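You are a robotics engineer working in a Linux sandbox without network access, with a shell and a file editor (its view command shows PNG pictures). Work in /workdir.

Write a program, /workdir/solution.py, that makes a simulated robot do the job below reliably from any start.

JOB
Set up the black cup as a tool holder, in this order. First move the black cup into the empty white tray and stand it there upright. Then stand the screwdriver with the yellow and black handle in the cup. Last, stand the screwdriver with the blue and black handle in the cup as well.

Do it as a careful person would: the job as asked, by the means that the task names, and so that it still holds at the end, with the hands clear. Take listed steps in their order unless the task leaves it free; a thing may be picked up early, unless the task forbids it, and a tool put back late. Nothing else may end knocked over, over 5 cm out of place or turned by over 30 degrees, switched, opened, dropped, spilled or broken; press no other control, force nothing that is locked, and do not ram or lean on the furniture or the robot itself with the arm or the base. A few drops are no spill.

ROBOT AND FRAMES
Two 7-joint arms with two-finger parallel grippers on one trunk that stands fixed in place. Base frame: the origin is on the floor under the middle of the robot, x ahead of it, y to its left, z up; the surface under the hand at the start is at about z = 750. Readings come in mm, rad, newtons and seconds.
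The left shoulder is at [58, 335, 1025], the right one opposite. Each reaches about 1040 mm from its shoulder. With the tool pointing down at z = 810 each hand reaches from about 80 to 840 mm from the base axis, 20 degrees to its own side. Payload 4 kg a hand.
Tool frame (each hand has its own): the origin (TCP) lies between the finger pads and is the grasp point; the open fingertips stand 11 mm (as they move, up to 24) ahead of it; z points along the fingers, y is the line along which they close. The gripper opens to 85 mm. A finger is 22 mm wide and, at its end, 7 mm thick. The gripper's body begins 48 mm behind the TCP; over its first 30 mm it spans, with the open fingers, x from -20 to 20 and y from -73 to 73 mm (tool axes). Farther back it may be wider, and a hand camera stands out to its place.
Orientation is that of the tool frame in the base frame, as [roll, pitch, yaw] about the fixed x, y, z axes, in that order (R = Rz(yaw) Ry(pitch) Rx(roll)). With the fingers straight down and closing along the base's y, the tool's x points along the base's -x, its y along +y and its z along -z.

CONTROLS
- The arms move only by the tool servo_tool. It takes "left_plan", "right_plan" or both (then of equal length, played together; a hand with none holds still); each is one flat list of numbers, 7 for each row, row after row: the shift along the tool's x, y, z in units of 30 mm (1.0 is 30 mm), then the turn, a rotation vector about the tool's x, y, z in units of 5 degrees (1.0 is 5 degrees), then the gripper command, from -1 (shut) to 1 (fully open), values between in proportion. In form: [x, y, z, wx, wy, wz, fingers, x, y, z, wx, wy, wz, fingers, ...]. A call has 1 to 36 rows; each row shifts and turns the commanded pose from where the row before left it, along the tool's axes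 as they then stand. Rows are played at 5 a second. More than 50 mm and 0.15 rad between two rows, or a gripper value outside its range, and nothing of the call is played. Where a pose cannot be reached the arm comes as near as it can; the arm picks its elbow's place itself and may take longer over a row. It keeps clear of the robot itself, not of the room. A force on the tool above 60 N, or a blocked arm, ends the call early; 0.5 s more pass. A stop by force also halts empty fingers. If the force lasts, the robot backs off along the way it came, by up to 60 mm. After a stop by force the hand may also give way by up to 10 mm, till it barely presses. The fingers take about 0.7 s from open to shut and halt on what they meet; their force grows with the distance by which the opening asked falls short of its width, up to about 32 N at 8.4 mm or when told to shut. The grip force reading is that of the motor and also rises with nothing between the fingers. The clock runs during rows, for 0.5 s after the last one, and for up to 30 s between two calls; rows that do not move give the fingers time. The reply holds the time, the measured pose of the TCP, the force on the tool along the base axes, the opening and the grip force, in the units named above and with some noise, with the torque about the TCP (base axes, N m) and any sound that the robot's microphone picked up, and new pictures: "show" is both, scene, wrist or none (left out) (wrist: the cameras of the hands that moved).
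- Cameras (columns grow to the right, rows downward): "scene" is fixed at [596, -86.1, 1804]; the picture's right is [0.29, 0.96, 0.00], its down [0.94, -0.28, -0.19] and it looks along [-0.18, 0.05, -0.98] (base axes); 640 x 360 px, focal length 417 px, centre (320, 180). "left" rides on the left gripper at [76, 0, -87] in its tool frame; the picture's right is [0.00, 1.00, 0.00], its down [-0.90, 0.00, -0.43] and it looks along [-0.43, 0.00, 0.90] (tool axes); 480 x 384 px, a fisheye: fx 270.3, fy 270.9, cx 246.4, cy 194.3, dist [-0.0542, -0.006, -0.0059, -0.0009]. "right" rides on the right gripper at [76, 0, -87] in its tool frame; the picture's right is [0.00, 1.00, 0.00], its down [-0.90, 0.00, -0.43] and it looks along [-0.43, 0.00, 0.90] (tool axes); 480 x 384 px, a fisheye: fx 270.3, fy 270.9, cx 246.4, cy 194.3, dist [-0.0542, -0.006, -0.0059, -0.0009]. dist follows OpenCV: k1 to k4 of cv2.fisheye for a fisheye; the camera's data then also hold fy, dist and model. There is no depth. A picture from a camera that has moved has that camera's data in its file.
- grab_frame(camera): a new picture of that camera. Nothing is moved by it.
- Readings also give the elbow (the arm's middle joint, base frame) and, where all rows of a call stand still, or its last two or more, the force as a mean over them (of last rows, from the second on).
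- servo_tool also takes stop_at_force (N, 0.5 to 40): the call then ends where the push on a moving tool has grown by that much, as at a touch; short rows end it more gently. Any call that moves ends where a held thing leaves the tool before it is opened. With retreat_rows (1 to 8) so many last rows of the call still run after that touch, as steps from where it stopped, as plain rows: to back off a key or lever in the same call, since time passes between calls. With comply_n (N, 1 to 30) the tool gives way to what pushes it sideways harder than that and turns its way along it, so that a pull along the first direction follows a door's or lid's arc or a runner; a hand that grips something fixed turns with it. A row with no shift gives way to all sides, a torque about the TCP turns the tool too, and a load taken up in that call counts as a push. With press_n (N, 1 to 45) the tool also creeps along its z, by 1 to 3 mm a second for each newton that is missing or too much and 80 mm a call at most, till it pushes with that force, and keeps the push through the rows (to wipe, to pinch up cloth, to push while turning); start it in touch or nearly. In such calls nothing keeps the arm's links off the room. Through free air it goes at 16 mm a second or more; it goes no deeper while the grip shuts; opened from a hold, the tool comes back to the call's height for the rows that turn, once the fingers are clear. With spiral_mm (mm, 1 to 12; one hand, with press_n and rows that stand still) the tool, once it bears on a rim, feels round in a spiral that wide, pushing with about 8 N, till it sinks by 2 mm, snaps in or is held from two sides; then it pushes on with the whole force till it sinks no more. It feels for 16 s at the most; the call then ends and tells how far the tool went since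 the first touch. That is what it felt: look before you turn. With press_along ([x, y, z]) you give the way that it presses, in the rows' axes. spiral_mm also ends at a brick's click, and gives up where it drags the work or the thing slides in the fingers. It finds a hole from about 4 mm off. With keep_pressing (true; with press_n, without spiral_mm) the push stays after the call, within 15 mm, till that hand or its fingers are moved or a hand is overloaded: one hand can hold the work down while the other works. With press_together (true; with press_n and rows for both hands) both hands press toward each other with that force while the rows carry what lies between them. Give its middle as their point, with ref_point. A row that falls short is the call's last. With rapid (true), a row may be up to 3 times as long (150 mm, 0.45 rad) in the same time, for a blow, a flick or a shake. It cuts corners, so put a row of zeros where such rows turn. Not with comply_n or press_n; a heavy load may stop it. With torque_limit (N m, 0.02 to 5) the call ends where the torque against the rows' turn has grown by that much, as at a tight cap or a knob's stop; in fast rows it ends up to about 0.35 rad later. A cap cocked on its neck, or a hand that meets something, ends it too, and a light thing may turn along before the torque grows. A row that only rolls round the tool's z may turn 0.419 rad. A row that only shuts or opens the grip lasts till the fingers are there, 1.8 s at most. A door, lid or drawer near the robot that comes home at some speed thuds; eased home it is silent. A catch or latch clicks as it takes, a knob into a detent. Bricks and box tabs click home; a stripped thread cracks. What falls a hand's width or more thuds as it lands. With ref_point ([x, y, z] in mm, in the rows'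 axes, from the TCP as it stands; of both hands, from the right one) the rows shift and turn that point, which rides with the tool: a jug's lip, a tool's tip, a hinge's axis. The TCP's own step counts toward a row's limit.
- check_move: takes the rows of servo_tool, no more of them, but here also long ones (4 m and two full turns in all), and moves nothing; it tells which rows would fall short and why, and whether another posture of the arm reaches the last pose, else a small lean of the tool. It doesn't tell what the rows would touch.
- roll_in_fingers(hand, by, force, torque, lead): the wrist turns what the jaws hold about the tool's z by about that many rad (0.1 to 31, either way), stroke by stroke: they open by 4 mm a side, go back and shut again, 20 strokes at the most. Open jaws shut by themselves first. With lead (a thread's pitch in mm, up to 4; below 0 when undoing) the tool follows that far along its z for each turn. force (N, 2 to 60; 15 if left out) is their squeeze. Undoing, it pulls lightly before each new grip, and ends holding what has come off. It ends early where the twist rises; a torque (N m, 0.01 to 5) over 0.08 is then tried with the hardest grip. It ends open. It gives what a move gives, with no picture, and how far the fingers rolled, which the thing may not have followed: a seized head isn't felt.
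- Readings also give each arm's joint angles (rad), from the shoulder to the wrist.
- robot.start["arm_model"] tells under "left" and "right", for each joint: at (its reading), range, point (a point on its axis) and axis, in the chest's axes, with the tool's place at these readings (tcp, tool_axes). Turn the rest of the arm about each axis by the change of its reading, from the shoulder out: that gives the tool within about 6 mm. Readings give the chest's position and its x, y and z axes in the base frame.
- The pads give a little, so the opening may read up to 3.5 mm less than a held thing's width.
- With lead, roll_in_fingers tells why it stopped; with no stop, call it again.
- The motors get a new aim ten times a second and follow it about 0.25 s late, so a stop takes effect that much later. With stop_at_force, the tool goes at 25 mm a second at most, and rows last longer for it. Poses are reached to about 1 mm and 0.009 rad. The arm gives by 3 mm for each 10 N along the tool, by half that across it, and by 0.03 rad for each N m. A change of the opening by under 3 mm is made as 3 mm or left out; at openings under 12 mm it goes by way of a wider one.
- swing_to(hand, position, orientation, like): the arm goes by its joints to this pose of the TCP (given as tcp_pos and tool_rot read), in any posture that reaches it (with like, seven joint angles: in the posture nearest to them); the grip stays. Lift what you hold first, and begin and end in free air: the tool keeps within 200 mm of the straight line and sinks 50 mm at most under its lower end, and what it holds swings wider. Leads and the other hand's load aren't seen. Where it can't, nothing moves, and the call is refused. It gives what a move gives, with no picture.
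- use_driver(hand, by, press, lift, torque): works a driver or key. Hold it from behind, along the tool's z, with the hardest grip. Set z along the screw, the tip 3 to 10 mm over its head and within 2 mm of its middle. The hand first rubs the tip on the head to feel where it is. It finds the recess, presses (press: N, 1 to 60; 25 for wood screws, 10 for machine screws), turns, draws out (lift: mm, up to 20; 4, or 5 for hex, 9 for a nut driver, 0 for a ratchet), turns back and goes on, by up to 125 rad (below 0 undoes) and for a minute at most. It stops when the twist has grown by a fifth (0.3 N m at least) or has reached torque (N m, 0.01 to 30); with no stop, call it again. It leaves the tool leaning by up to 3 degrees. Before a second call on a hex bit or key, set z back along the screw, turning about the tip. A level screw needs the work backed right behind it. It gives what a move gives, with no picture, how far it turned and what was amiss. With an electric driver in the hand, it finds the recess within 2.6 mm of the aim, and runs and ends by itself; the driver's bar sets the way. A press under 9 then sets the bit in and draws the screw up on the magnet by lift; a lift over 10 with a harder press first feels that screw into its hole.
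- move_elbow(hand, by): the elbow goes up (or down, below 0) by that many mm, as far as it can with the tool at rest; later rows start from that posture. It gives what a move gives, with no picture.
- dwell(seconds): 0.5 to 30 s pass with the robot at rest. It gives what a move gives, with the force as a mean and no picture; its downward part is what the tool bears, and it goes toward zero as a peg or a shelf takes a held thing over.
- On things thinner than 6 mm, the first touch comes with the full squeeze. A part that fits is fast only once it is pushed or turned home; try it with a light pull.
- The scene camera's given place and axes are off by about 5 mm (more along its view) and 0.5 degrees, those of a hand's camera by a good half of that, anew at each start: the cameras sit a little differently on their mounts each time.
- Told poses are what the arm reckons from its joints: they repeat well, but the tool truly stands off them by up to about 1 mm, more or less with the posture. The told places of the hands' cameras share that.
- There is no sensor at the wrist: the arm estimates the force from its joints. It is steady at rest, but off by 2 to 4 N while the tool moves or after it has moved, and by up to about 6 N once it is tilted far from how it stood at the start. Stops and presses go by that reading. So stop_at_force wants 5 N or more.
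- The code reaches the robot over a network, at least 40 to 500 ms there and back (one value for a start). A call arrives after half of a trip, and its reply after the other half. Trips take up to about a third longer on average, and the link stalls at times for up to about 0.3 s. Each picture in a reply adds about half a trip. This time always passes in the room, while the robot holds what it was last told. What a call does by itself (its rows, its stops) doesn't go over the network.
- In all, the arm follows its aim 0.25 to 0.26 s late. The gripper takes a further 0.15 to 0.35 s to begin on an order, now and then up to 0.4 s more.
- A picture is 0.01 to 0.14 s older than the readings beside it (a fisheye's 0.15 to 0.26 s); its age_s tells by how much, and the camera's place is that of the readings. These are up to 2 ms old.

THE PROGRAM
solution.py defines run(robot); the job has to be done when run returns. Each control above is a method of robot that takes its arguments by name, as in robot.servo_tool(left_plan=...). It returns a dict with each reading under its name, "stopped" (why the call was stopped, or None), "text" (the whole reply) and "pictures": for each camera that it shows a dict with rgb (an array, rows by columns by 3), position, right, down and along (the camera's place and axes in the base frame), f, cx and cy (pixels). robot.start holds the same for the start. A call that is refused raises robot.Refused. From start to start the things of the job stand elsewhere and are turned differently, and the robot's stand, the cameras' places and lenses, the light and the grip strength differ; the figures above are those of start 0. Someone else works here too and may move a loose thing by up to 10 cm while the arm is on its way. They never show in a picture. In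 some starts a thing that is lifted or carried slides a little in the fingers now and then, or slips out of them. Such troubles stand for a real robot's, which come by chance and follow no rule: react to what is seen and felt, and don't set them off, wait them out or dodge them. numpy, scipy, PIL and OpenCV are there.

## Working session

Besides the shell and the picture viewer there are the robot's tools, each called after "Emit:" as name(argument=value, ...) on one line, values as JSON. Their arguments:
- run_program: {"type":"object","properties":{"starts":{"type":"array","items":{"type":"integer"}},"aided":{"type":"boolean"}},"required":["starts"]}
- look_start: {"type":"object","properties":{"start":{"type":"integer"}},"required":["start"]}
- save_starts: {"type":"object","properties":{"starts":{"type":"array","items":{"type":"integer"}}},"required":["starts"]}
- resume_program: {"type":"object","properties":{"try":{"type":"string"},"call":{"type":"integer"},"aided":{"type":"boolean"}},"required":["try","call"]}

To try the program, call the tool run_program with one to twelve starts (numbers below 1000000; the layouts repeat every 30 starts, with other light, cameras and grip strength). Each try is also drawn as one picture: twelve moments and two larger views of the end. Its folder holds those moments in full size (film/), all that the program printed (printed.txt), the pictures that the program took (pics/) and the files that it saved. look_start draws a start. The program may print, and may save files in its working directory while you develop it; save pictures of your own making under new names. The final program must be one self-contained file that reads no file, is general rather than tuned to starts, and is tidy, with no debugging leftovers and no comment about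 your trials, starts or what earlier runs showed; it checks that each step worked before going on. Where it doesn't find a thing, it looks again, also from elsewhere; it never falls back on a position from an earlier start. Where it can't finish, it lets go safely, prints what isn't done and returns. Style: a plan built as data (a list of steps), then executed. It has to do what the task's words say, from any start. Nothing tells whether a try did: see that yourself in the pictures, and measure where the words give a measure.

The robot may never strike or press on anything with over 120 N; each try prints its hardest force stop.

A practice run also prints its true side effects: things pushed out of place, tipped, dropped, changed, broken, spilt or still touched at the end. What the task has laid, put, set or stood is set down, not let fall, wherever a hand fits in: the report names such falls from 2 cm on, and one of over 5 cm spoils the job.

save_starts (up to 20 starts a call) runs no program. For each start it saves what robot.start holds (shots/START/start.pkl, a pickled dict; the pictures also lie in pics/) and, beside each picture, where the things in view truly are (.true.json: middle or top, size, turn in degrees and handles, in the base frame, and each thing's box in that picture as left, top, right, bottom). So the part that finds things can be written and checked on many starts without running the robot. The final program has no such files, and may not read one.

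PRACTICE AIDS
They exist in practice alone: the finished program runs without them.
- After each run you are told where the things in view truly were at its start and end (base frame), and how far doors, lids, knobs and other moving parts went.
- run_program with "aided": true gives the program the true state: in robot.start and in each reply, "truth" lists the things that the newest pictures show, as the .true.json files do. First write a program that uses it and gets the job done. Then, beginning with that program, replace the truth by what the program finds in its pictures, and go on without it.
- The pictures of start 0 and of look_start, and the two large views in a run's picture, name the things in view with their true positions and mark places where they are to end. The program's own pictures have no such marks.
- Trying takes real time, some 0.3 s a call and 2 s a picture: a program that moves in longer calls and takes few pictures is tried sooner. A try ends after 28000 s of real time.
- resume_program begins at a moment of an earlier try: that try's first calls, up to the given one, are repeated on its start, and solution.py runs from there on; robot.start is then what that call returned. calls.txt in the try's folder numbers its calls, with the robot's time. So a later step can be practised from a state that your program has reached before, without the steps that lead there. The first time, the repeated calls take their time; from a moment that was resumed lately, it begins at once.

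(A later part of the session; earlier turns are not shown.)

```bash
cd /workdir && ls && wc -l src/* && cat dev/build.sh && cat src/10_head.py src/20_chain.py
```

```text
dev
mont.py
mont2.py
pics
runs
shots
solution.py
src
src_before_fallen
start0
tr.py
  167 src/10_head.py
   76 src/20_chain.py
   75 src/30_view.py
  316 src/35_find.py
  110 src/40_bench.py
  194 src/50_arm.py
  227 src/60_plan.py
  304 src/70_job.py
 1469 total
#!/bin/sh
cd /workdir
case "$1" in final) cat src/[0-9]*.py;; sab) cat src/[0-9]*.py dev/hook.py dev/sab.py;; *) cat src/[0-9]*.py dev/hook.py;; esac > solution.py
python3 -c "import solution" && wc -l solution.py
"""Stand the black cup in the white tray, then stand two screwdrivers in the cup.

Things are found by fitting their known shapes to the pictures.  Grasps and
postures are chosen with a model of the arms and of what stands on the bench.
Lengths are in mm and angles in rad, in the base frame unless said otherwise.
"""
from collections import namedtuple
from contextlib import suppress
from copy import copy
from itertools import dropwhile, product

import cv2
import numpy as np
from scipy import ndimage
from scipy.sparse import csgraph
from scipy.spatial.transform import Rotation

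LEFT, UP = np.array([0.0, 1.0, 0.0]), np.array([0.0, 0.0, 1.0])
HANDS = {"left": 1, "right": -1}
BENCH_Z = 750.0

CUP_HEIGHT, CUP_RIM, CUP_FOOT, CUP_WALL, CUP_FLOOR = 125.0, 64.5, 52.0, 2.5, 3.0
CUP_TAPER = (CUP_RIM - CUP_FOOT) / CUP_HEIGHT
TRAY_HALF, TRAY_HEIGHT, TRAY_FLOOR = np.array([110.0, 80.0]), 30.0, 4.0

# A screwdriver, measured from its butt: coloured cap, black grip, coloured collar, shaft.
DRIVER_LENGTH = {"yellow": 204.0, "blue": 214.0}
CAP_END, COLLAR_START, HANDLE_END = 18.0, 80.0, 104.0
PROFILE = ([0, 2, 6, 12, 55, 80, 93, 101, 104, 104.1, 214], [7, 11, 15, 16.3, 15.8, 12.5, 13.3, 11, 6, 3, 3])
HANDLE_RADIUS, WAIST_RADIUS = 16.0, 13.5

# How one may lie, flat or propped on a rim: the height of its handle's middle and its slope toward the tip.
FLAT = (15.0, -0.035)
PROPPED = [(21.0, 0.14), (30.0, 0.35), (35.0, -0.17), (45.0, -0.14)]

FULL_GAP = 85.0
FINGERTIP = 24.0
CAMERA_AT, CAMERA_TILT = np.array([76.0, 0.0, -87.0]), 0.443

# The part of the bench that is searched and mapped.
GRID_CORNER, GRID_STEP, GRID_SHAPE = np.array([150.0, -800.0]), 4.0, (275, 400)

Pose = namedtuple("Pose", "p R")
Rod = namedtuple("Rod", "butt axis")
Tray = namedtuple("Tray", "centre yaw")


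class Trouble(Exception):
    """A step did not go as planned and has to be taken up anew."""


class Stuck(Trouble):
    """A step could not be begun: a thing does not show or is out of reach."""


# ---------------------------------------------------------------- geometry

def unit(v):
    v = np.asarray(v, float)
    return v / np.maximum(np.linalg.norm(v, axis=-1, keepdims=True), 1e-9)


def heading(angle):
    """The level unit vector(s) at this angle from the base's x."""
    angle = np.asarray(angle, float)
    return np.stack([np.cos(angle), np.sin(angle), np.zeros_like(angle)], -1)


def turn(axis, angle):
    return Rotation.from_rotvec(np.multiply.outer(angle, axis)).as_matrix()


def turn_between(R, S):
    """The rotation vector that takes R to S, in R's own axes."""
    return Rotation.from_matrix(np.swapaxes(R, -1, -2) @ S).as_rotvec()


def axes(z, towards):
    """Tool axes with this z, and with x as near to `towards` as can be."""
    z = unit(z)
    x = unit(towards - z * np.dot(towards, z))
    return np.column_stack([x, np.cross(z, x), z])


def aimed(eye, target, roll=0.0):
    """The tool's pose that puts the hand's camera at `eye`, looking at `target`."""
    sight = unit(np.subtract(target, eye))
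    R = axes(sight, turn(sight, roll) @ (-sight * [1, 1, 0] - [0.2, 0, 0])) @ turn(LEFT, CAMERA_TILT)
    return Pose(eye - R @ CAMERA_AT, R)


def shifted(pose, by):
    return Pose(pose.p + by, pose.R)


def relative(pose, frame):
    """The pose as it is in another frame."""
    return Pose(frame.R.T @ (pose.p - frame.p), frame.R.T @ pose.R)


def stacked(poses):
    return Pose(np.array([pose.p for pose in poses]), np.array([pose.R for pose in poses]))


def to_base(pose, points):
    """Tool-frame points in the base frame, for one pose or a stack of them."""
    return pose.p[..., None, :] + points @ np.swapaxes(pose.R, -1, -2)


def between(start, goals, step, angle):
    """Poses from `start` through all `goals`, no farther apart than `step` and `angle`."""
    poses = []
    for goal in goals:
        w = turn_between(start.R, goal.R)
        count = int(max(1, np.ceil(np.linalg.norm(goal.p - start.p) / step), np.ceil(np.linalg.norm(w) / angle)))
        for part in np.arange(1, count + 1) / count:
            poses.append(Pose(start.p + part * (goal.p - start.p), start.R @ turn(w, part)))
        start = goal
    return poses


def level_distance(a, b):
    return np.linalg.norm((np.asarray(a) - b)[..., :2], axis=-1)


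def rod_balls(rod, colour):
    stations = np.r_[np.linspace(12, 92, 6), np.linspace(112, DRIVER_LENGTH[colour] - 3, 8)]
    return np.column_stack([rod.butt + stations[:, None] * rod.axis, np.interp(stations, *PROFILE)])


def carried_balls(frame, balls):
    """Balls that are given in this frame, in the base frame."""
    return np.column_stack([to_base(frame, balls[:, :3]), balls[:, 3]])


def cup_balls(cup):
    """Balls round the cup, whose pose is that of the middle of its foot, with z toward its mouth."""
    ring = heading(np.linspace(0, 2 * np.pi, 20, endpoint=False))
    wall = [(radius - 10) * ring + height * UP for radius, height in
            ((CUP_FOOT, 8), (CUP_FOOT + 3, 35), (CUP_FOOT + 6, 62), (CUP_RIM - 1, 90), (CUP_RIM, CUP_HEIGHT - 8))]
    core = [(0, 0, height, 50) for height in (50, 75)]
    return carried_balls(cup, np.vstack([np.pad(np.vstack(wall), ((0, 0), (0, 1)), constant_values=12.0), core]))


def standing_cup(foot):
    return Pose(foot, np.eye(3))


def hand_balls(gap):
    """The gripper, its camera and the wrist as balls (x, y, z, radius) in the tool frame."""
    back = 13.0 * (gap / FULL_GAP) ** 3
    balls = [(80, 0, -97, 18), (55, 0, -110, 9), (-42, 0, -92, 17), (-42, 0, -108, 17), (0, 0, -70, 25),
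             (0, 0, -110, 40), (0, 0, -150, 40), (0, 0, -190, 40), (0, 0, -230, 42), (0, 0, -270, 50)]
    for side in (-1, 1):
        balls += [(x, side * (gap / 2 + 6), z - back, 7) for x in (-5, 5) for z in (17, 5, -7)]
        balls += [(x, side * (gap / 2 + y), z - back, 9) for x in (-6, 6) for y, z in ((6, -23), (22, -25))]
        balls += [(0, side * (gap / 4 + 38), -45 - back, 14), (0, side * 56, -66 - back, 14),
                  (0, side * 22, -75, 24), (9, side * (gap / 4 + 10), -42, 12), (-9, side * (gap / 4 + 10), -42, 12),
                  (57, side * 28, -154, 24)]
    return np.array(balls, float)


def closing_balls(gap):
    """The open hand and all that its fingertips sweep as they close."""
    return np.vstack([hand_balls(gap), list(product((-5, 5), np.linspace(-gap / 2, gap / 2, 5), (17, 5), [7]))])


# ---------------------------------------------------------------- arm model

class Chain:
    """Forward and inverse kinematics of one arm, for many postures at once."""

    NEUTRAL = np.array([0.0, 0.3, 0.0, 1.4, 0.0, 0.8, 0.0])
    STIFFNESS = np.array([0.05, 0.1, 0.5, 0.0, 0.15, 0.05, 0.05])
    MARGIN = np.array([0.3, 0.3, 0.3, 0.1, 0.3, 0.15, 0.3])

    def __init__(self, model, chest):
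        self.at = np.array(model["at"])
        self.axis = unit(model["axis"])
        self.point = np.array(model["point"]) + chest
        self.tcp = np.array(model["tcp"]) + chest
        self.tool = Rotation.from_matrix(np.array(model["tool_axes"]).T).as_matrix()
        self.low, self.high = np.array(model["range"]).T + np.outer([1, -1], self.MARGIN)

    def forward(self, q):
        """The tool poses, and the joints' axes and points, at the postures q."""
        R, t = np.tile(np.eye(3), (len(q), 1, 1)), np.zeros((len(q), 3))
        joint_axes, points = [], []
        for axis, point, angle in zip(self.axis, self.point, (q - self.at).T):
            joint_axes.append(R @ axis)
            points.append(R @ point + t)
            R = R @ turn(axis, angle)
            t = points[-1] - R @ point
        return Pose(R @ self.tcp + t, R @ self.tool), np.stack(joint_axes, 1), np.stack(points, 1)

    def solve(self, goal, q, rounds=12, relax=0.0):
        """Postures near q that reach the stacked goals, and which of them do."""
        for left in range(rounds, -1, -1):
            pose, joint_axes, points = self.forward(q)
            miss = np.hstack([(goal.p - pose.p) / 300, (pose.R @ turn_between(pose.R, goal.R)[..., None])[..., 0]])
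            size = np.linalg.norm(miss, axis=1, keepdims=True)
            if not left:
                return q, size[:, 0] < 0.005
            J = np.concatenate([np.cross(joint_axes, pose.p[:, None] - points) / 300, joint_axes], 2)
            ease = relax * self.STIFFNESS * (self.NEUTRAL - q) * (left > 5)
            want = miss * np.minimum(1, 0.5 / (size + 1e-9)) - (ease[:, None] @ J)[:, 0]
            damping = (1e-3 + 0.05 * np.minimum(size, 0.5))[..., None] * np.eye(6)
            step = J @ np.linalg.solve(np.swapaxes(J, 1, 2) @ J + damping, want[..., None])
            q = np.clip(q + ease + step[..., 0], self.low, self.high)

    def strain(self, q):
        """How awkward the postures are: far from neutral, close to a joint's end or stretched out."""
        room = np.minimum(q - self.low, self.high - q)
        stretch = 2 * np.exp(-(q[:, 3] / 0.4) ** 2)
        return (self.STIFFNESS * (q - self.NEUTRAL) ** 2).sum(-1) + np.exp(-room / 0.15).sum(-1) + stretch

    def postures(self, goal, now):
        """The easiest elbow-up posture for each stacked goal, and which goals have one."""
        ahead = self.at[0] + self.at[2] * np.sign(self.axis[0, 2] * self.axis[2, 2])
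        seeds = np.array([[ahead, 0.4, 0, 1.4, 0, bend, roll] for bend in (1.2, -0.5) for roll in (-2.0, 0.0, 2.0)])
        count = len(goal.p)
        many = Pose(*(np.repeat(part, len(seeds), 0) for part in goal))
        q, good = self.solve(many, np.tile(seeds, (count, 1)), rounds=40, relax=0.6)
        good &= self.forward(q)[2][:, 3, 2] > self.point[1, 2] + 20
        cost = np.where(good, self.strain(q) + 0.05 * np.abs(q - now).max(1), np.inf).reshape(count, -1)
        return q.reshape(count, -1, 7)[np.arange(count), cost.argmin(1)], np.isfinite(cost.min(1))

    def follow(self, q, legs):
        """Track a list of stacked goals from the postures q: the last postures, success and worst strain."""
        good, worst = np.ones(len(q), bool), self.strain(q)
        for goal in legs:
            q, reached = self.solve(goal, q)
            good, worst = good & reached, np.maximum(worst, self.strain(q))
        return q, good, worst

    def balls(self, q, tool_balls):
        """Centres and radii of balls that fill the arm and what rides on its tool, at the postures q."""
        pose, _, points = self.forward(q)
        parts = np.linspace(0, 1, 6)[:, None]
        links = [points[:, None, a] + parts * (points[:, None, b] - points[:, None, a]) for a, b in ((1, 3), (3, 5))]
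        return np.concatenate([to_base(pose, tool_balls[:, :3])] + links, 1), np.r_[tool_balls[:, 3], [62.0] * 12]
```

```bash
cd /workdir && cat src/60_plan.py
```

```text
# ---------------------------------------------------------------- choosing grasps and ways

CUP_GAP, LET_GO_GAP = 44.0, 50.0
HOVER, CLOSE_HOVER = 75.0, 45.0
CARRY_HEIGHT = 60.0
LOOKOUT_HEIGHT = 425.0
OVER_RIM = CUP_HEIGHT + 25.0
ENTRY_LEAN, LEAN = np.radians([3, 10])

# A grasp of a lying screwdriver at a station along it: the tool tilts toward the tip and rolls to the side;
# `way` is 1 with the camera toward the tip; `gap` is the opening on the way down.
Grasp = namedtuple("Grasp", "station gap tilt way roll")
Choice = namedtuple("Choice", "cost arm q pose kind")
Standing = namedtuple("Standing", "above inside aside on_floor leaning")


def screwdriver_grasps():
    """All grasps with their costs.  Those of the shaft only serve to fetch a screwdriver out of a tight place."""
    rolls = {0: 0.0, -12: 0.6, 12: 0.6, -24: 1.5, 24: 1.5}
    handle = product({42: 0.0, 58: 0.6, 22: 2.0}.items(), {56: 0.0, 44: 1.0}.items(),
                     {(45, 1): 0.0, (38, 1): 0.1, (30, 1): 0.3, (20, 1): 0.6, (10, 1): 0.9, (0, 1): 1.2, (-12, 1): 1.8,
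                      (28, -1): 0.7, (15, -1): 0.9, (0, -1): 1.2, (-12, -1): 1.8}.items(), rolls.items())
    shaft = product({122: 1.0, 150: 1.5, 180: 2.5}.items(), {26: 0.0, 16: 2.0}.items(),
                    [((tilt, way), abs(tilt) / 40) for tilt in (-30, -15, 0, 15, 30) for way in (-1, 1)],
                    {**rolls, -36: 2.0, 36: 2.0}.items())
    grasps = {}
    for parts in [*handle, *shaft]:
        (station, gap, (tilt, way), roll), costs = zip(*parts)
        grasps[Grasp(station, gap, np.radians(tilt), way, np.radians(roll))] = sum(costs)
    return grasps


GRASPS = screwdriver_grasps()


def lifted(pose, by=HOVER):
    """The pose raised, with no move across the fingers."""
    across = pose.R[:, 1]
    return shifted(pose, by * unit(UP - across[2] * across))


def backed_off(pose, by=HOVER):
    """The pose drawn back and up, with no move across the fingers."""
    return shifted(pose, by * unit(lifted(pose, 1.0).p - pose.p - pose.R[:, 2]))


def options(arm, kinds, hovers, poses, costs, balls, without, least_gap):
    """The poses that the arm can go straight to from their hovers, with the hover's posture; the best first."""
    room = arm.bench.clearance(to_base(stacked(poses), balls[:, :3]), balls[:, 3], without)
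    worth = [i for i in np.argsort(costs + crowding(room)) if room[i] > least_gap]
    if not worth:
        return []
    q, good = arm.chain.postures(stacked([hovers[i] for i in worth]), arm.q)
    end, reached, strain = arm.chain.follow(q, [stacked([poses[i] for i in worth])])
    gap = np.minimum(arm.clearance(end, balls, without), arm.clearance((q + end) / 2, balls, without))
    cost = np.asarray(costs)[worth] + strain + 0.08 * np.abs(q - arm.q).max(1) + crowding(gap)
    return best_first(Choice(cost[k], arm, q[k], poses[i], kinds[i])
                      for k, i in enumerate(worth) if good[k] and reached[k] and gap[k] > least_gap)


def crowding(gap):
    return 4 * np.exp(-np.maximum(gap, -20) / 8)


def best_first(choices):
    return sorted(choices, key=lambda choice: choice.cost)


def choose_lookout(arms, spot):
    """The best posture from which a hand's camera looks down on this spot of the bench; None if there is none."""
    kinds = list(product(np.radians(np.arange(0, 360, 45)), (20.0, 100.0, 200.0)))
    poses = [aimed(spot + [-back, 0, LOOKOUT_HEIGHT], spot + 40 * UP, roll) for roll, back in kinds]
    costs = [back / 80 for _, back in kinds]
    found = [options(arm, kinds, poses, poses, costs, hand_balls(FULL_GAP), (), 40) for arm in arms]
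    return min(sum(found, []), key=lambda choice: choice.cost, default=None)


def rim_grasp(cup, kind, short=0.0):
    """A pinch of the cup's wall, or the pose this far short of it; the tool leans along the rim, camera uppermost."""
    angle, tilt, way = kind
    out, along = heading(angle), way * heading(angle + np.pi / 2)
    depth = min(6.0, 15 * np.cos(tilt) - 13.5 * np.sin(tilt) - 3)
    p = (CUP_RIM - 2.5) * out - 11 * np.sin(tilt) * along + (CUP_HEIGHT - depth) * UP
    pose = backed_off(Pose(p, axes(np.sin(tilt) * along - np.cos(tilt) * UP, along)), short)
    return Pose(cup.p + cup.R @ pose.p, cup.R @ pose.R)


def cup_ways(bench, start):
    """Corners of ways for the cup's foot from `start` to over the tray; those that are low and short first."""
    vias = on_plane(np.vstack([(start + bench.tray.centre)[:2] / 2,
                               lattice(np.arange(400, 950, 40), np.arange(-280, 300, 40))]), 0.0)
    parts = np.linspace(0, 1, 14)[:, None]
    ways = []
    for height, toll in ((CARRY_HEIGHT, 0.0), (100.0, 100.0), (175.0, 300.0)):
        first, last = np.r_[start[:2], BENCH_Z + height], np.r_[bench.tray.centre[:2], BENCH_Z + height]
        vias[:, 2] = BENCH_Z + height
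        path = np.concatenate([first + parts * (vias[:, None] - first), last + parts * (vias[:, None] - last)], 1)
        x0, x1, y0, y1, _ = bench.boxes[bench.boxes[:, 4] > BENCH_Z + height - 25].T
        x, y = path[..., :1], path[..., 1:2]
        gap = box_distance(np.maximum(x0 - x, x - x1), np.maximum(y0 - y, y - y1)).min(-1) - CUP_RIM
        wanted = np.minimum(25, np.minimum(gap[:, :1], gap[:, 14:15]))
        legs = level_distance(vias, first), level_distance(vias, last)
        cost = toll + legs[0] + legs[1] + 0.1 * np.abs(legs[0] - legs[1]) + 20 * np.maximum(wanted - gap, 0).sum(1)
        ways.append((cost.min(), [first, vias[cost.argmin()].copy(), last]))
    return [corners for _, corners in sorted(ways, key=lambda way: way[0])]


def cup_carry(arm, q, grasp, foot, way):
    """The poses that take the cup, held by `grasp` and with this foot, along the way with least strain; or None."""
    first, via, last = way
    low = np.r_[last[:2], BENCH_Z + TRAY_FLOOR]
    stops = [(first, 0), ((first + via) / 2, 0.25), (via, 0.5), ((via + last) / 2, 0.75), (last, 1), (low, 1)]
    yaws = np.radians(np.arange(-120, 121, 15))
    paths = [[Pose(to + turn(UP, part * yaw) @ (grasp.p - foot), turn(UP, part * yaw) @ grasp.R) for to, part in stops]
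             for yaw in yaws]
    q, good, cost = np.tile(q, (len(yaws), 1)), True, 0.3 * yaws ** 2
    for leg in zip(*paths):
        q, reached, strain = arm.chain.follow(q, [stacked(leg)])
        gap = arm.clearance(q, hand_balls(CUP_GAP), ("cup",))
        good, cost = good & reached & (gap > 0), cost + (strain + crowding(gap)) / 3
    return paths[np.where(good, cost, np.inf).argmin()][:-1] if good.any() else None


def choose_cup_grasp(arms, bench, tried):
    """The best pinch of the cup's rim; of a cup that stands level, one from which the tray can be reached."""
    kinds = list(product(np.radians(np.arange(0, 360, 15)), np.radians([0, 15, 25, 35, 42, 48, 53, 58, 63]), (-1, 1)))
    hovers, poses = ([rim_grasp(bench.cup, kind, short) for kind in kinds] for short in (HOVER, 0.0))
    costs = [2.5 * kind[1] ** 2 + 0.5 * tried.count(kind) for kind in kinds]
    found = [options(arm, kinds, hovers, poses, costs, hand_balls(CUP_GAP), ("cup",), 2) for arm in arms]
    for way, choice in product(cup_ways(bench, bench.cup.p), best_first(sum(found, []))[:40]):
        q = choice.arm.chain.follow(choice.q[None], [stacked([choice.pose])])[0][0]
        if not bench.cup_is_level() or cup_carry(choice.arm, q, choice.pose, bench.cup.p, way):
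            return choice
    raise Stuck("no hand can take the cup to the tray")


def grasp_pose(rod, grasp):
    """The tool's pose for this grasp: as deep as the bench lets the fingertips go."""
    down = turn(rod.axis, grasp.roll) @ axes(rod.axis, -UP)[:, 0]
    R = axes(np.sin(grasp.tilt) * rod.axis + np.cos(grasp.tilt) * down, grasp.way * rod.axis)
    middle = rod.butt + grasp.station * rod.axis
    tips_below = np.abs(R[2]) @ [11, grasp.gap / 2 + 3, FINGERTIP]
    reach = max((BENCH_Z + 3 + tips_below - middle[2]) / -R[2, 2], 8.0)
    return Pose(middle - reach * R[:, 2], R)


def in_tool(pose, rod):
    return Rod(pose.R.T @ (rod.butt - pose.p), pose.R.T @ rod.axis)


def hidden_bands(pose, rod):
    """How many of the handle's two coloured bands are out of the picture, or behind the palm, just over this pose."""
    butt, axis = in_tool(lifted(pose, CLOSE_HOVER), rod)
    x, _, z = (butt + np.array([[9.0], [92.0]]) * axis - CAMERA_AT).T
    below_centre = np.arctan2(-x, z) - CAMERA_TILT
    return ((below_centre < -0.64) | (below_centre > 0.52)).sum()


def standing_way(cup, colour, held, angle, roll):
    """The tool's poses that stand the held screwdriver in the cup.

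    It goes in at the middle and ends leaning toward `angle`, its handle just short of the rim.
    With no `roll` the hand is on its upper side.
    """
    toward = heading(angle)
    aside = resting_radius(LEAN) - 2 - (CUP_HEIGHT - CUP_FLOOR) * np.tan(LEAN)

    def tip_at(out, up, lean=ENTRY_LEAN):
        axis = -np.sin(lean) * toward - np.cos(lean) * UP
        R = axes(axis, turn(axis, roll) @ toward) @ axes(held.axis, UP).T
        return Pose(cup + out * toward + (CUP_FLOOR + up) * UP - DRIVER_LENGTH[colour] * axis - R @ held.butt, R)

    return Standing(tip_at(0, OVER_RIM), tip_at(0, 85), tip_at(aside, 45), tip_at(aside, 0), tip_at(aside, 0, LEAN))


def standings(arm, colour, held):
    """Ways to stand the held screwdriver in the cup, clear of one that is there already; the best first."""
    bench = arm.bench
    kinds = list(product(np.radians(np.arange(0, 360, 15)), np.radians([0, -30, 30, -60, 60, -90, 90])))
    stages = Standing(*zip(*(standing_way(bench.cup.p, colour, held, *kind) for kind in kinds)))
    balls = np.vstack([rod_balls(held, colour)[:-2], hand_balls(LET_GO_GAP)])
    beside = np.min([bench.clearance(to_base(stacked(poses), balls[:, :3]), balls[:, 3], ("top", "tray", "cup", colour))
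                     for poses in stages], 0)
    costs = np.array([0.5 * roll ** 2 for _, roll in kinds]) + crowding(beside)
    return options(arm, kinds, stages.above, stages.leaning, costs, hand_balls(LET_GO_GAP), (colour,), 3)


def choose_grasp(arms, rod, colour, tried):
    """The best grasp of a lying screwdriver; much rather one from which it can be stood in the cup."""
    poses = {grasp: grasp_pose(rod, grasp) for grasp in GRASPS}
    grasps = {grasp: cost + tried.count(grasp) + 4 * hidden_bands(poses[grasp], rod) for grasp, cost in GRASPS.items()}
    found = []
    for arm, gap in product(arms, {grasp.gap for grasp in grasps}):
        kinds = [grasp for grasp in grasps if grasp.gap == gap and in_tool(poses[grasp], rod._replace(
            butt=rod.butt + grasp.station * rod.axis)).butt[2] < FINGERTIP - 2.5]
        found += options(arm, kinds, [lifted(poses[kind]) for kind in kinds], [poses[kind] for kind in kinds],
                         [grasps[kind] for kind in kinds], closing_balls(gap), ("top", colour), -2)
    if not found:
        raise Stuck(f"no hand can get at the {colour} screwdriver")
    whole = [choice._replace(cost=choice.cost + 6) for choice in found]
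    for choice in [choice for choice in best_first(found) if choice.kind.station < HANDLE_END][:12]:
        if choice.cost + 0.5 < best_first(whole)[0].cost:
            ends = standings(choice.arm, colour, in_tool(choice.pose, rod))
            whole += [choice._replace(cost=choice.cost + end.cost) for end in ends[:1]]
    return best_first(whole)[0]


def resting_places(arm):
    """Free places on the bench for what the arm holds, turned so that it is easy to take again; the best first."""
    bench, load = arm.bench, arm.load
    spots = lattice(bench.tester[0] + np.arange(-270, 200, 40), arm.side * np.arange(-100, 500, 40),
                    np.radians(np.arange(-180, 180, 30)))
    spin = turn(UP, spots[:, 2])
    poses = Pose(on_plane(spots, 0.0) + spin @ load.resting.p, spin @ load.resting.R)
    points = to_base(poses, load.balls[:, :3])
    gap = bench.clearance(points, load.balls[:, 3], ("top", load.name))
    on_bench = (bench.from_front(points) > 45).all(1)
    if bench.tray is not None:
        on_bench &= (bench.beyond_tray(points).max(0) > 0).all(1)
    costs = (crowding(gap - 20) + 1 - np.cos(spots[:, 2] + arm.side * np.radians(80))
             + level_distance(spots, [bench.tester[0] - 190, 300 * arm.side, 0]) / 300)
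    best = [i for i in np.argsort(costs) if on_bench[i] and gap[i] > 15][:150]
    poses = [Pose(poses.p[i], poses.R[i]) for i in best]
    return options(arm, best, [lifted(pose) for pose in poses], poses, costs[best],
                   hand_balls(LET_GO_GAP), ("top", load.name), 10) if best else []
```

```bash
cd /workdir && cat src/70_job.py
```

```text
# ---------------------------------------------------------------- the job

ATTEMPTS, MOST_TIMES_STUCK = 18, 5

# Spots of the bench to look down on when something is not found.
LOOKOUTS = [np.array([x, y, BENCH_Z]) for x, y in ((520, 0), (500, 330), (500, -330), (850, 0), (720, 330))]


class Job:
    """Looks at the bench and moves the cup and the screwdrivers."""

    def __init__(self, robot):
        self.robot = robot
        self.bench = Bench()
        self.readings = dict(robot.start)
        self.arms = {name: Arm(robot, self.readings, name, self.bench) for name in HANDS}
        self.arms["left"].other, self.arms["right"].other = self.arms["right"], self.arms["left"]
        self.tried = []

    # -- looking

    def look(self, *cameras):
        return [View(self.robot.grab_frame(camera=camera)["pictures"][camera],
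                     np.vstack([arm.balls(camera) for arm in self.arms.values()])) for camera in cameras]

    def look_down(self, spot):
        """The view of a hand's camera from above this spot, if an arm can take it there."""
        choice = choose_lookout(self.arms.values(), spot)
        if choice is None:
            return []
        choice.arm.swing(choice.q)
        views = self.look(choice.arm.name)
        choice.arm.park()
        return views

    def find_holder(self, views):
        """Note where the fixtures, the cup and the tray are."""
        bench = self.bench
        if bench.tester is None:
            fixtures = (find_fixture(views, TESTER_HALF, BENCH_Z + 35, -1),
                        find_fixture(views, BOARDS_HALF, BENCH_Z + 18, 1))
            if any(middle is None for middle in fixtures):
                return
            bench.set_fixtures(*fixtures)
        bench.cup = find_cup(views, BENCH_Z)
        bench.tray = find_tray(views if bench.cup is None else [view.without(cup_balls(bench.cup)) for view in views])
        if bench.cup_is_in_tray():
            bench.cup = shifted(bench.cup, TRAY_FLOOR * UP)

    def find_screwdrivers(self, views, sure):
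        """Note where the screwdrivers are: in the cup, or else on the bench."""
        bench = self.bench
        standing = {colour: find_standing(views, colour, bench.cup.p) for colour in DRIVER_LENGTH}
        bench.rods = {colour: rod for colour, rod in standing.items() if rod}
        views = [view.without(np.vstack([cup_balls(bench.cup), bench.rod_balls()])) for view in views]
        for colour in DRIVER_LENGTH:
            rod = standing[colour] or find_lying(views, colour, bench.is_open, [FLAT], sure)
            if rod:
                bench.rods[colour] = rod

    def survey(self):
        """Find all things: with the arms drawn back, from above the tray, and from elsewhere if some don't show."""
        bench = self.bench
        for arm in self.arms.values():
            arm.park()
        views = self.look("scene", *HANDS)
        self.find_holder(views)
        spots = ([] if bench.tray is None else [bench.tray.centre]) + LOOKOUTS
        for spot, sure in zip(spots, np.linspace(0.68, 0.4, len(spots))):
            views += self.look_down(spot)
            self.find_holder(views)
            if bench.cup is not None and bench.tray is not None:
                self.find_screwdrivers(views, sure)
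                if len(bench.rods) == len(DRIVER_LENGTH):
                    return
        if bench.cup is None and bench.tester is not None:
            bench.cup = find_fallen_cup(views, lambda points: bench.is_open(points) & (bench.from_front(points) > 0))

    def see_cup(self, views, within, steady=0.0):
        """Note where the cup is now, unless within `steady` of where it was; tell how far it has moved."""
        before = self.bench.cup.p
        cup = find_cup(views, before[2], before)
        moved = np.inf if cup is None else level_distance(cup.p, before)
        if moved > within:
            raise Trouble("the cup is not where it was")
        if moved > steady:
            self.bench.cup = cup
        return moved

    def screwdriver_stayed(self, arm, colour, within):
        """Note where the lying screwdriver is now, from the hand's camera; tell whether that is where it was."""
        before = self.bench.rods[colour]
        rod = find_lying(self.look(arm.name), colour, lambda points: level_distance(points, before.butt) < 260,
                         [FLAT, *PROPPED], 0.5)
        if rod is None:
            raise Trouble(f"the {colour} screwdriver is not where it was")
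        self.bench.rods[colour] = rod
        return max(level_distance(rod.butt + 50 * rod.axis, before.butt + 50 * before.axis),
                   100 * level_distance(rod.axis, before.axis)) < within

    # -- the cup

    def pick_cup(self):
        """Pinch the cup's wall; tell the arm, and where the cup's foot is in its tool frame."""
        bench = self.bench
        _, arm, q, _, kind = choose_cup_grasp(self.arms.values(), bench, self.tried)
        self.tried.append(kind)
        arm.grip(CUP_GAP)
        arm.swing(q)
        if bench.cup_stands():
            self.see_cup(self.look(arm.name), 45)
            arm.glide(rim_grasp(bench.cup, kind, CLOSE_HOVER))
            self.see_cup(self.look(arm.name), 20)
        if arm.feel(rim_grasp(bench.cup, kind)):
            raise Trouble("the fingers met something on the way to the cup's wall")
        bench.cup_in_doubt = True
        arm.grip(0.0)
        if not 1.5 < arm.gap < 10:
            raise Trouble("the fingers did not close on the cup's wall")
        held = relative(bench.cup, arm.pose)
        arm.load = Load("cup", cup_balls(held), shifted(relative(arm.pose, bench.cup), BENCH_Z * UP))
        return arm, held.p

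    def move_cup(self):
        """Take the cup by its wall, carry it over the tray and set it down there."""
        bench = self.bench
        if bench.cup is None or bench.tray is None:
            raise Stuck(f"the {'cup' if bench.cup is None else 'tray'} is not to be seen")
        is_level = bench.cup_is_level()
        arm, held = self.pick_cup()
        if not is_level:
            self.lay_down(arm)
            self.let_go(arm, CUP_GAP)
            raise Trouble("the cup had fallen and was first set upright on the bench")

        def foot():
            return arm.pose.p + arm.pose.R @ held

        for _ in range(4):
            paths = (cup_carry(arm, arm.q, arm.pose, foot(), way) for way in cup_ways(bench, foot()))
            path = next(filter(None, paths), None)
            if path is None:
                raise Trouble("the tray is out of the hand's reach")
            arm.glide(path[0], step=12.0)
            arm.glide(*path[1:], step=20.0)
            self.see_tray(arm)
            if level_distance(foot(), bench.tray.centre) > 25:
                continue
            down = shifted(arm.pose, bench.tray.centre + TRAY_FLOOR * UP - foot())
            arm.glide(shifted(down, (CARRY_HEIGHT - TRAY_FLOOR) * UP))
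            touched = arm.feel(shifted(down, -12 * UP), step=3.0, force=6.0)
            self.see_tray(arm)
            bench.cup = standing_cup(np.r_[foot()[:2], BENCH_Z + TRAY_FLOOR])
            if touched and foot()[2] < BENCH_Z + 15 and bench.cup_is_in_tray():
                return self.let_go(arm, CUP_GAP)
        raise Trouble("the cup did not come to stand in the tray")

    def see_tray(self, arm):
        """Note where the tray is now, if it has clearly moved, looking past the cup in the hand."""
        views = [view.without(carried_balls(arm.pose, arm.load.balls)) for view in self.look("scene", *HANDS)]
        tray = find_tray(views, self.bench.tray.centre)
        if tray is None:
            raise Trouble("the tray is not to be seen")
        if level_distance(tray.centre, self.bench.tray.centre) > 20:
            self.bench.tray = tray

    # -- the screwdrivers

    def reach_screwdriver(self, colour):
        """Bring a hand close over the screwdriver, and see that it lies still."""
        rods = self.bench.rods
        if colour not in rods:
            raise Stuck(f"the {colour} screwdriver is not to be seen")
        _, arm, q, _, grasp = choose_grasp(self.arms.values(), rods[colour], colour, self.tried)
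        self.tried.append(grasp)
        arm.grip(grasp.gap)
        arm.swing(q)
        if self.screwdriver_stayed(arm, colour, 30):
            arm.glide(lifted(grasp_pose(rods[colour], grasp), CLOSE_HOVER))
            if self.screwdriver_stayed(arm, colour, 10):
                return arm, grasp
        raise Trouble(f"the {colour} screwdriver has moved")

    def pick_screwdriver(self, colour):
        arm, grasp = self.reach_screwdriver(colour)
        rod = self.bench.rods[colour]
        pose, balls = grasp_pose(rod, grasp), closing_balls(grasp.gap)
        if self.bench.clearance(to_base(pose, balls[:, :3]), balls[:, 3], ("top", colour)) < -6:
            raise Trouble(f"there is no room for the fingers beside the {colour} screwdriver")
        if arm.feel(pose):
            raise Trouble(f"the fingers met something on the way to the {colour} screwdriver")
        arm.grip(0.0)
        if not arm.holds() or abs(arm.gap - 2 * np.interp(grasp.station, *PROFILE)) > 8:
            raise Trouble(f"the fingers did not close on the {colour} screwdriver")
        held = in_tool(arm.pose, rod)
        held = Rod(held.butt * [1, 0, 1], unit(held.axis * [1, 0, 1]))
        arm.load = Load(colour, rod_balls(held, colour), grasp_pose(single(lying_rods(np.zeros((1, 3)))), grasp))
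        del self.bench.rods[colour]
        arm.glide(lifted(arm.pose, 110), step=15.0)
        if grasp.station > HANDLE_END:
            raise Trouble(f"the {colour} screwdriver needs another grasp")
        return arm, held

    def see_held(self, arm, held):
        """The screwdriver in the tool frame: as it was taken, unless it shows to have slid."""
        colour = arm.load.name
        slide = find_slide(self.look(arm.name)[0], arm.pose, colour, held)
        if slide is None:
            raise Trouble(f"the {colour} screwdriver does not sit right in the fingers")
        if abs(slide) > 12:
            held = Rod(held.butt + slide * held.axis, held.axis)
            arm.load = arm.load._replace(balls=rod_balls(held, colour))
        return held

    def stand_screwdriver(self, colour):
        """Take the screwdriver by its handle, lower it tip first on to the cup's floor and lean it on the rim."""
        bench = self.bench
        arm, held = self.pick_screwdriver(colour)

        def cup_stayed():
            balls = np.vstack([bench.rod_balls(), carried_balls(arm.pose, arm.load.balls)])
            views = [view.without(balls) for view in self.look("scene", arm.other.name)]
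            return self.see_cup(views, 150, steady=25) < 25

        for _ in range(3):
            held = self.see_held(arm, held)
            choice = arm.first_in_reach(standings(arm, colour, held))
            if choice is None:
                raise Trouble(f"the {colour} screwdriver needs another grasp")
            arm.swing(choice.q)
            held = self.see_held(arm, held)
            if not cup_stayed():
                continue
            way = standing_way(bench.cup.p, colour, held, *choice.kind)
            arm.glide(way.above)
            if not arm.feel(way.inside) and cup_stayed():
                touched = arm.feel(way.aside, shifted(way.on_floor, -25 * UP), step=3.0, force=6.0)
                height = arm.pose.p[2] - way.on_floor.p[2]
                if touched and height < 20:
                    arm.glide(shifted(way.leaning, height * UP), step=3.0)
                    bench.rods[colour] = Rod(to_base(arm.pose, held.butt[None])[0], arm.pose.R @ held.axis)
                    return self.let_go(arm, LET_GO_GAP)
            arm.glide(way.above, step=12.0)
        raise Trouble(f"the {colour} screwdriver did not reach the cup's floor")

    # -- letting go

    def let_go(self, arm, gap):
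        if arm.load and arm.load.name == "cup" and arm.holds():
            self.bench.cup_in_doubt = False
        arm.load = None
        arm.grip(gap)
        arm.back_off()

    def lay_down(self, arm):
        """Lower what the hand holds on to a free place of the bench or, with no way to one, on to what is below."""
        with suppress(Trouble):
            arm.glide(shifted(arm.pose, 60 * UP), step=12.0)
        place = arm.first_in_reach(resting_places(arm))
        if place:
            arm.swing(place.q)
        goal = place.pose if place else shifted(arm.pose, (BENCH_Z - arm.pose.p[2]) * UP)
        arm.feel(shifted(goal, -15 * UP), step=3.0, force=6.0)

    def clear_hands(self):
        """Set down what a hand still holds, and draw the hands back from the bench."""
        for arm in self.arms.values():
            if arm.load:
                arm.grip(0.0)
                if arm.holds() and arm.pose.p[2] > arm.load.resting.p[2] + 10:
                    self.lay_down(arm)
            if arm.asked_gap == 0.0:
                self.let_go(arm, max(CUP_GAP, arm.gap + 20))
            arm.back_off()


Step = namedtuple("Step", "task is_done do")

PLAN = [
    Step("stand the black cup in the white tray",
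         lambda bench: bench.cup_is_in_tray() and not bench.cup_in_doubt, lambda job: job.move_cup()),
    Step("stand the yellow and black screwdriver in the cup",
         lambda bench: bench.stands_in_cup("yellow"), lambda job: job.stand_screwdriver("yellow")),
    Step("stand the blue and black screwdriver in the cup",
         lambda bench: bench.stands_in_cup("blue"), lambda job: job.stand_screwdriver("blue")),
]


def run(robot):
    job = Job(robot)
    to_do, times_stuck = PLAN, 0
    for attempts_left in range(ATTEMPTS, -1, -1):
        try:
            job.clear_hands()
            job.survey()
            to_do = list(dropwhile(lambda step: step.is_done(job.bench), PLAN))
            if not to_do or not attempts_left or times_stuck == MOST_TIMES_STUCK:
                break
            print(f"Next: {to_do[0].task}.")
            to_do[0].do(job)
        except (Trouble, robot.Refused) as trouble:
            print(f"Trouble: {trouble}.")
            times_stuck += isinstance(trouble, Stuck)
    print("Not done: " + "; ".join(step.task for step in to_do) + "." if to_do else "The job is done.")
```

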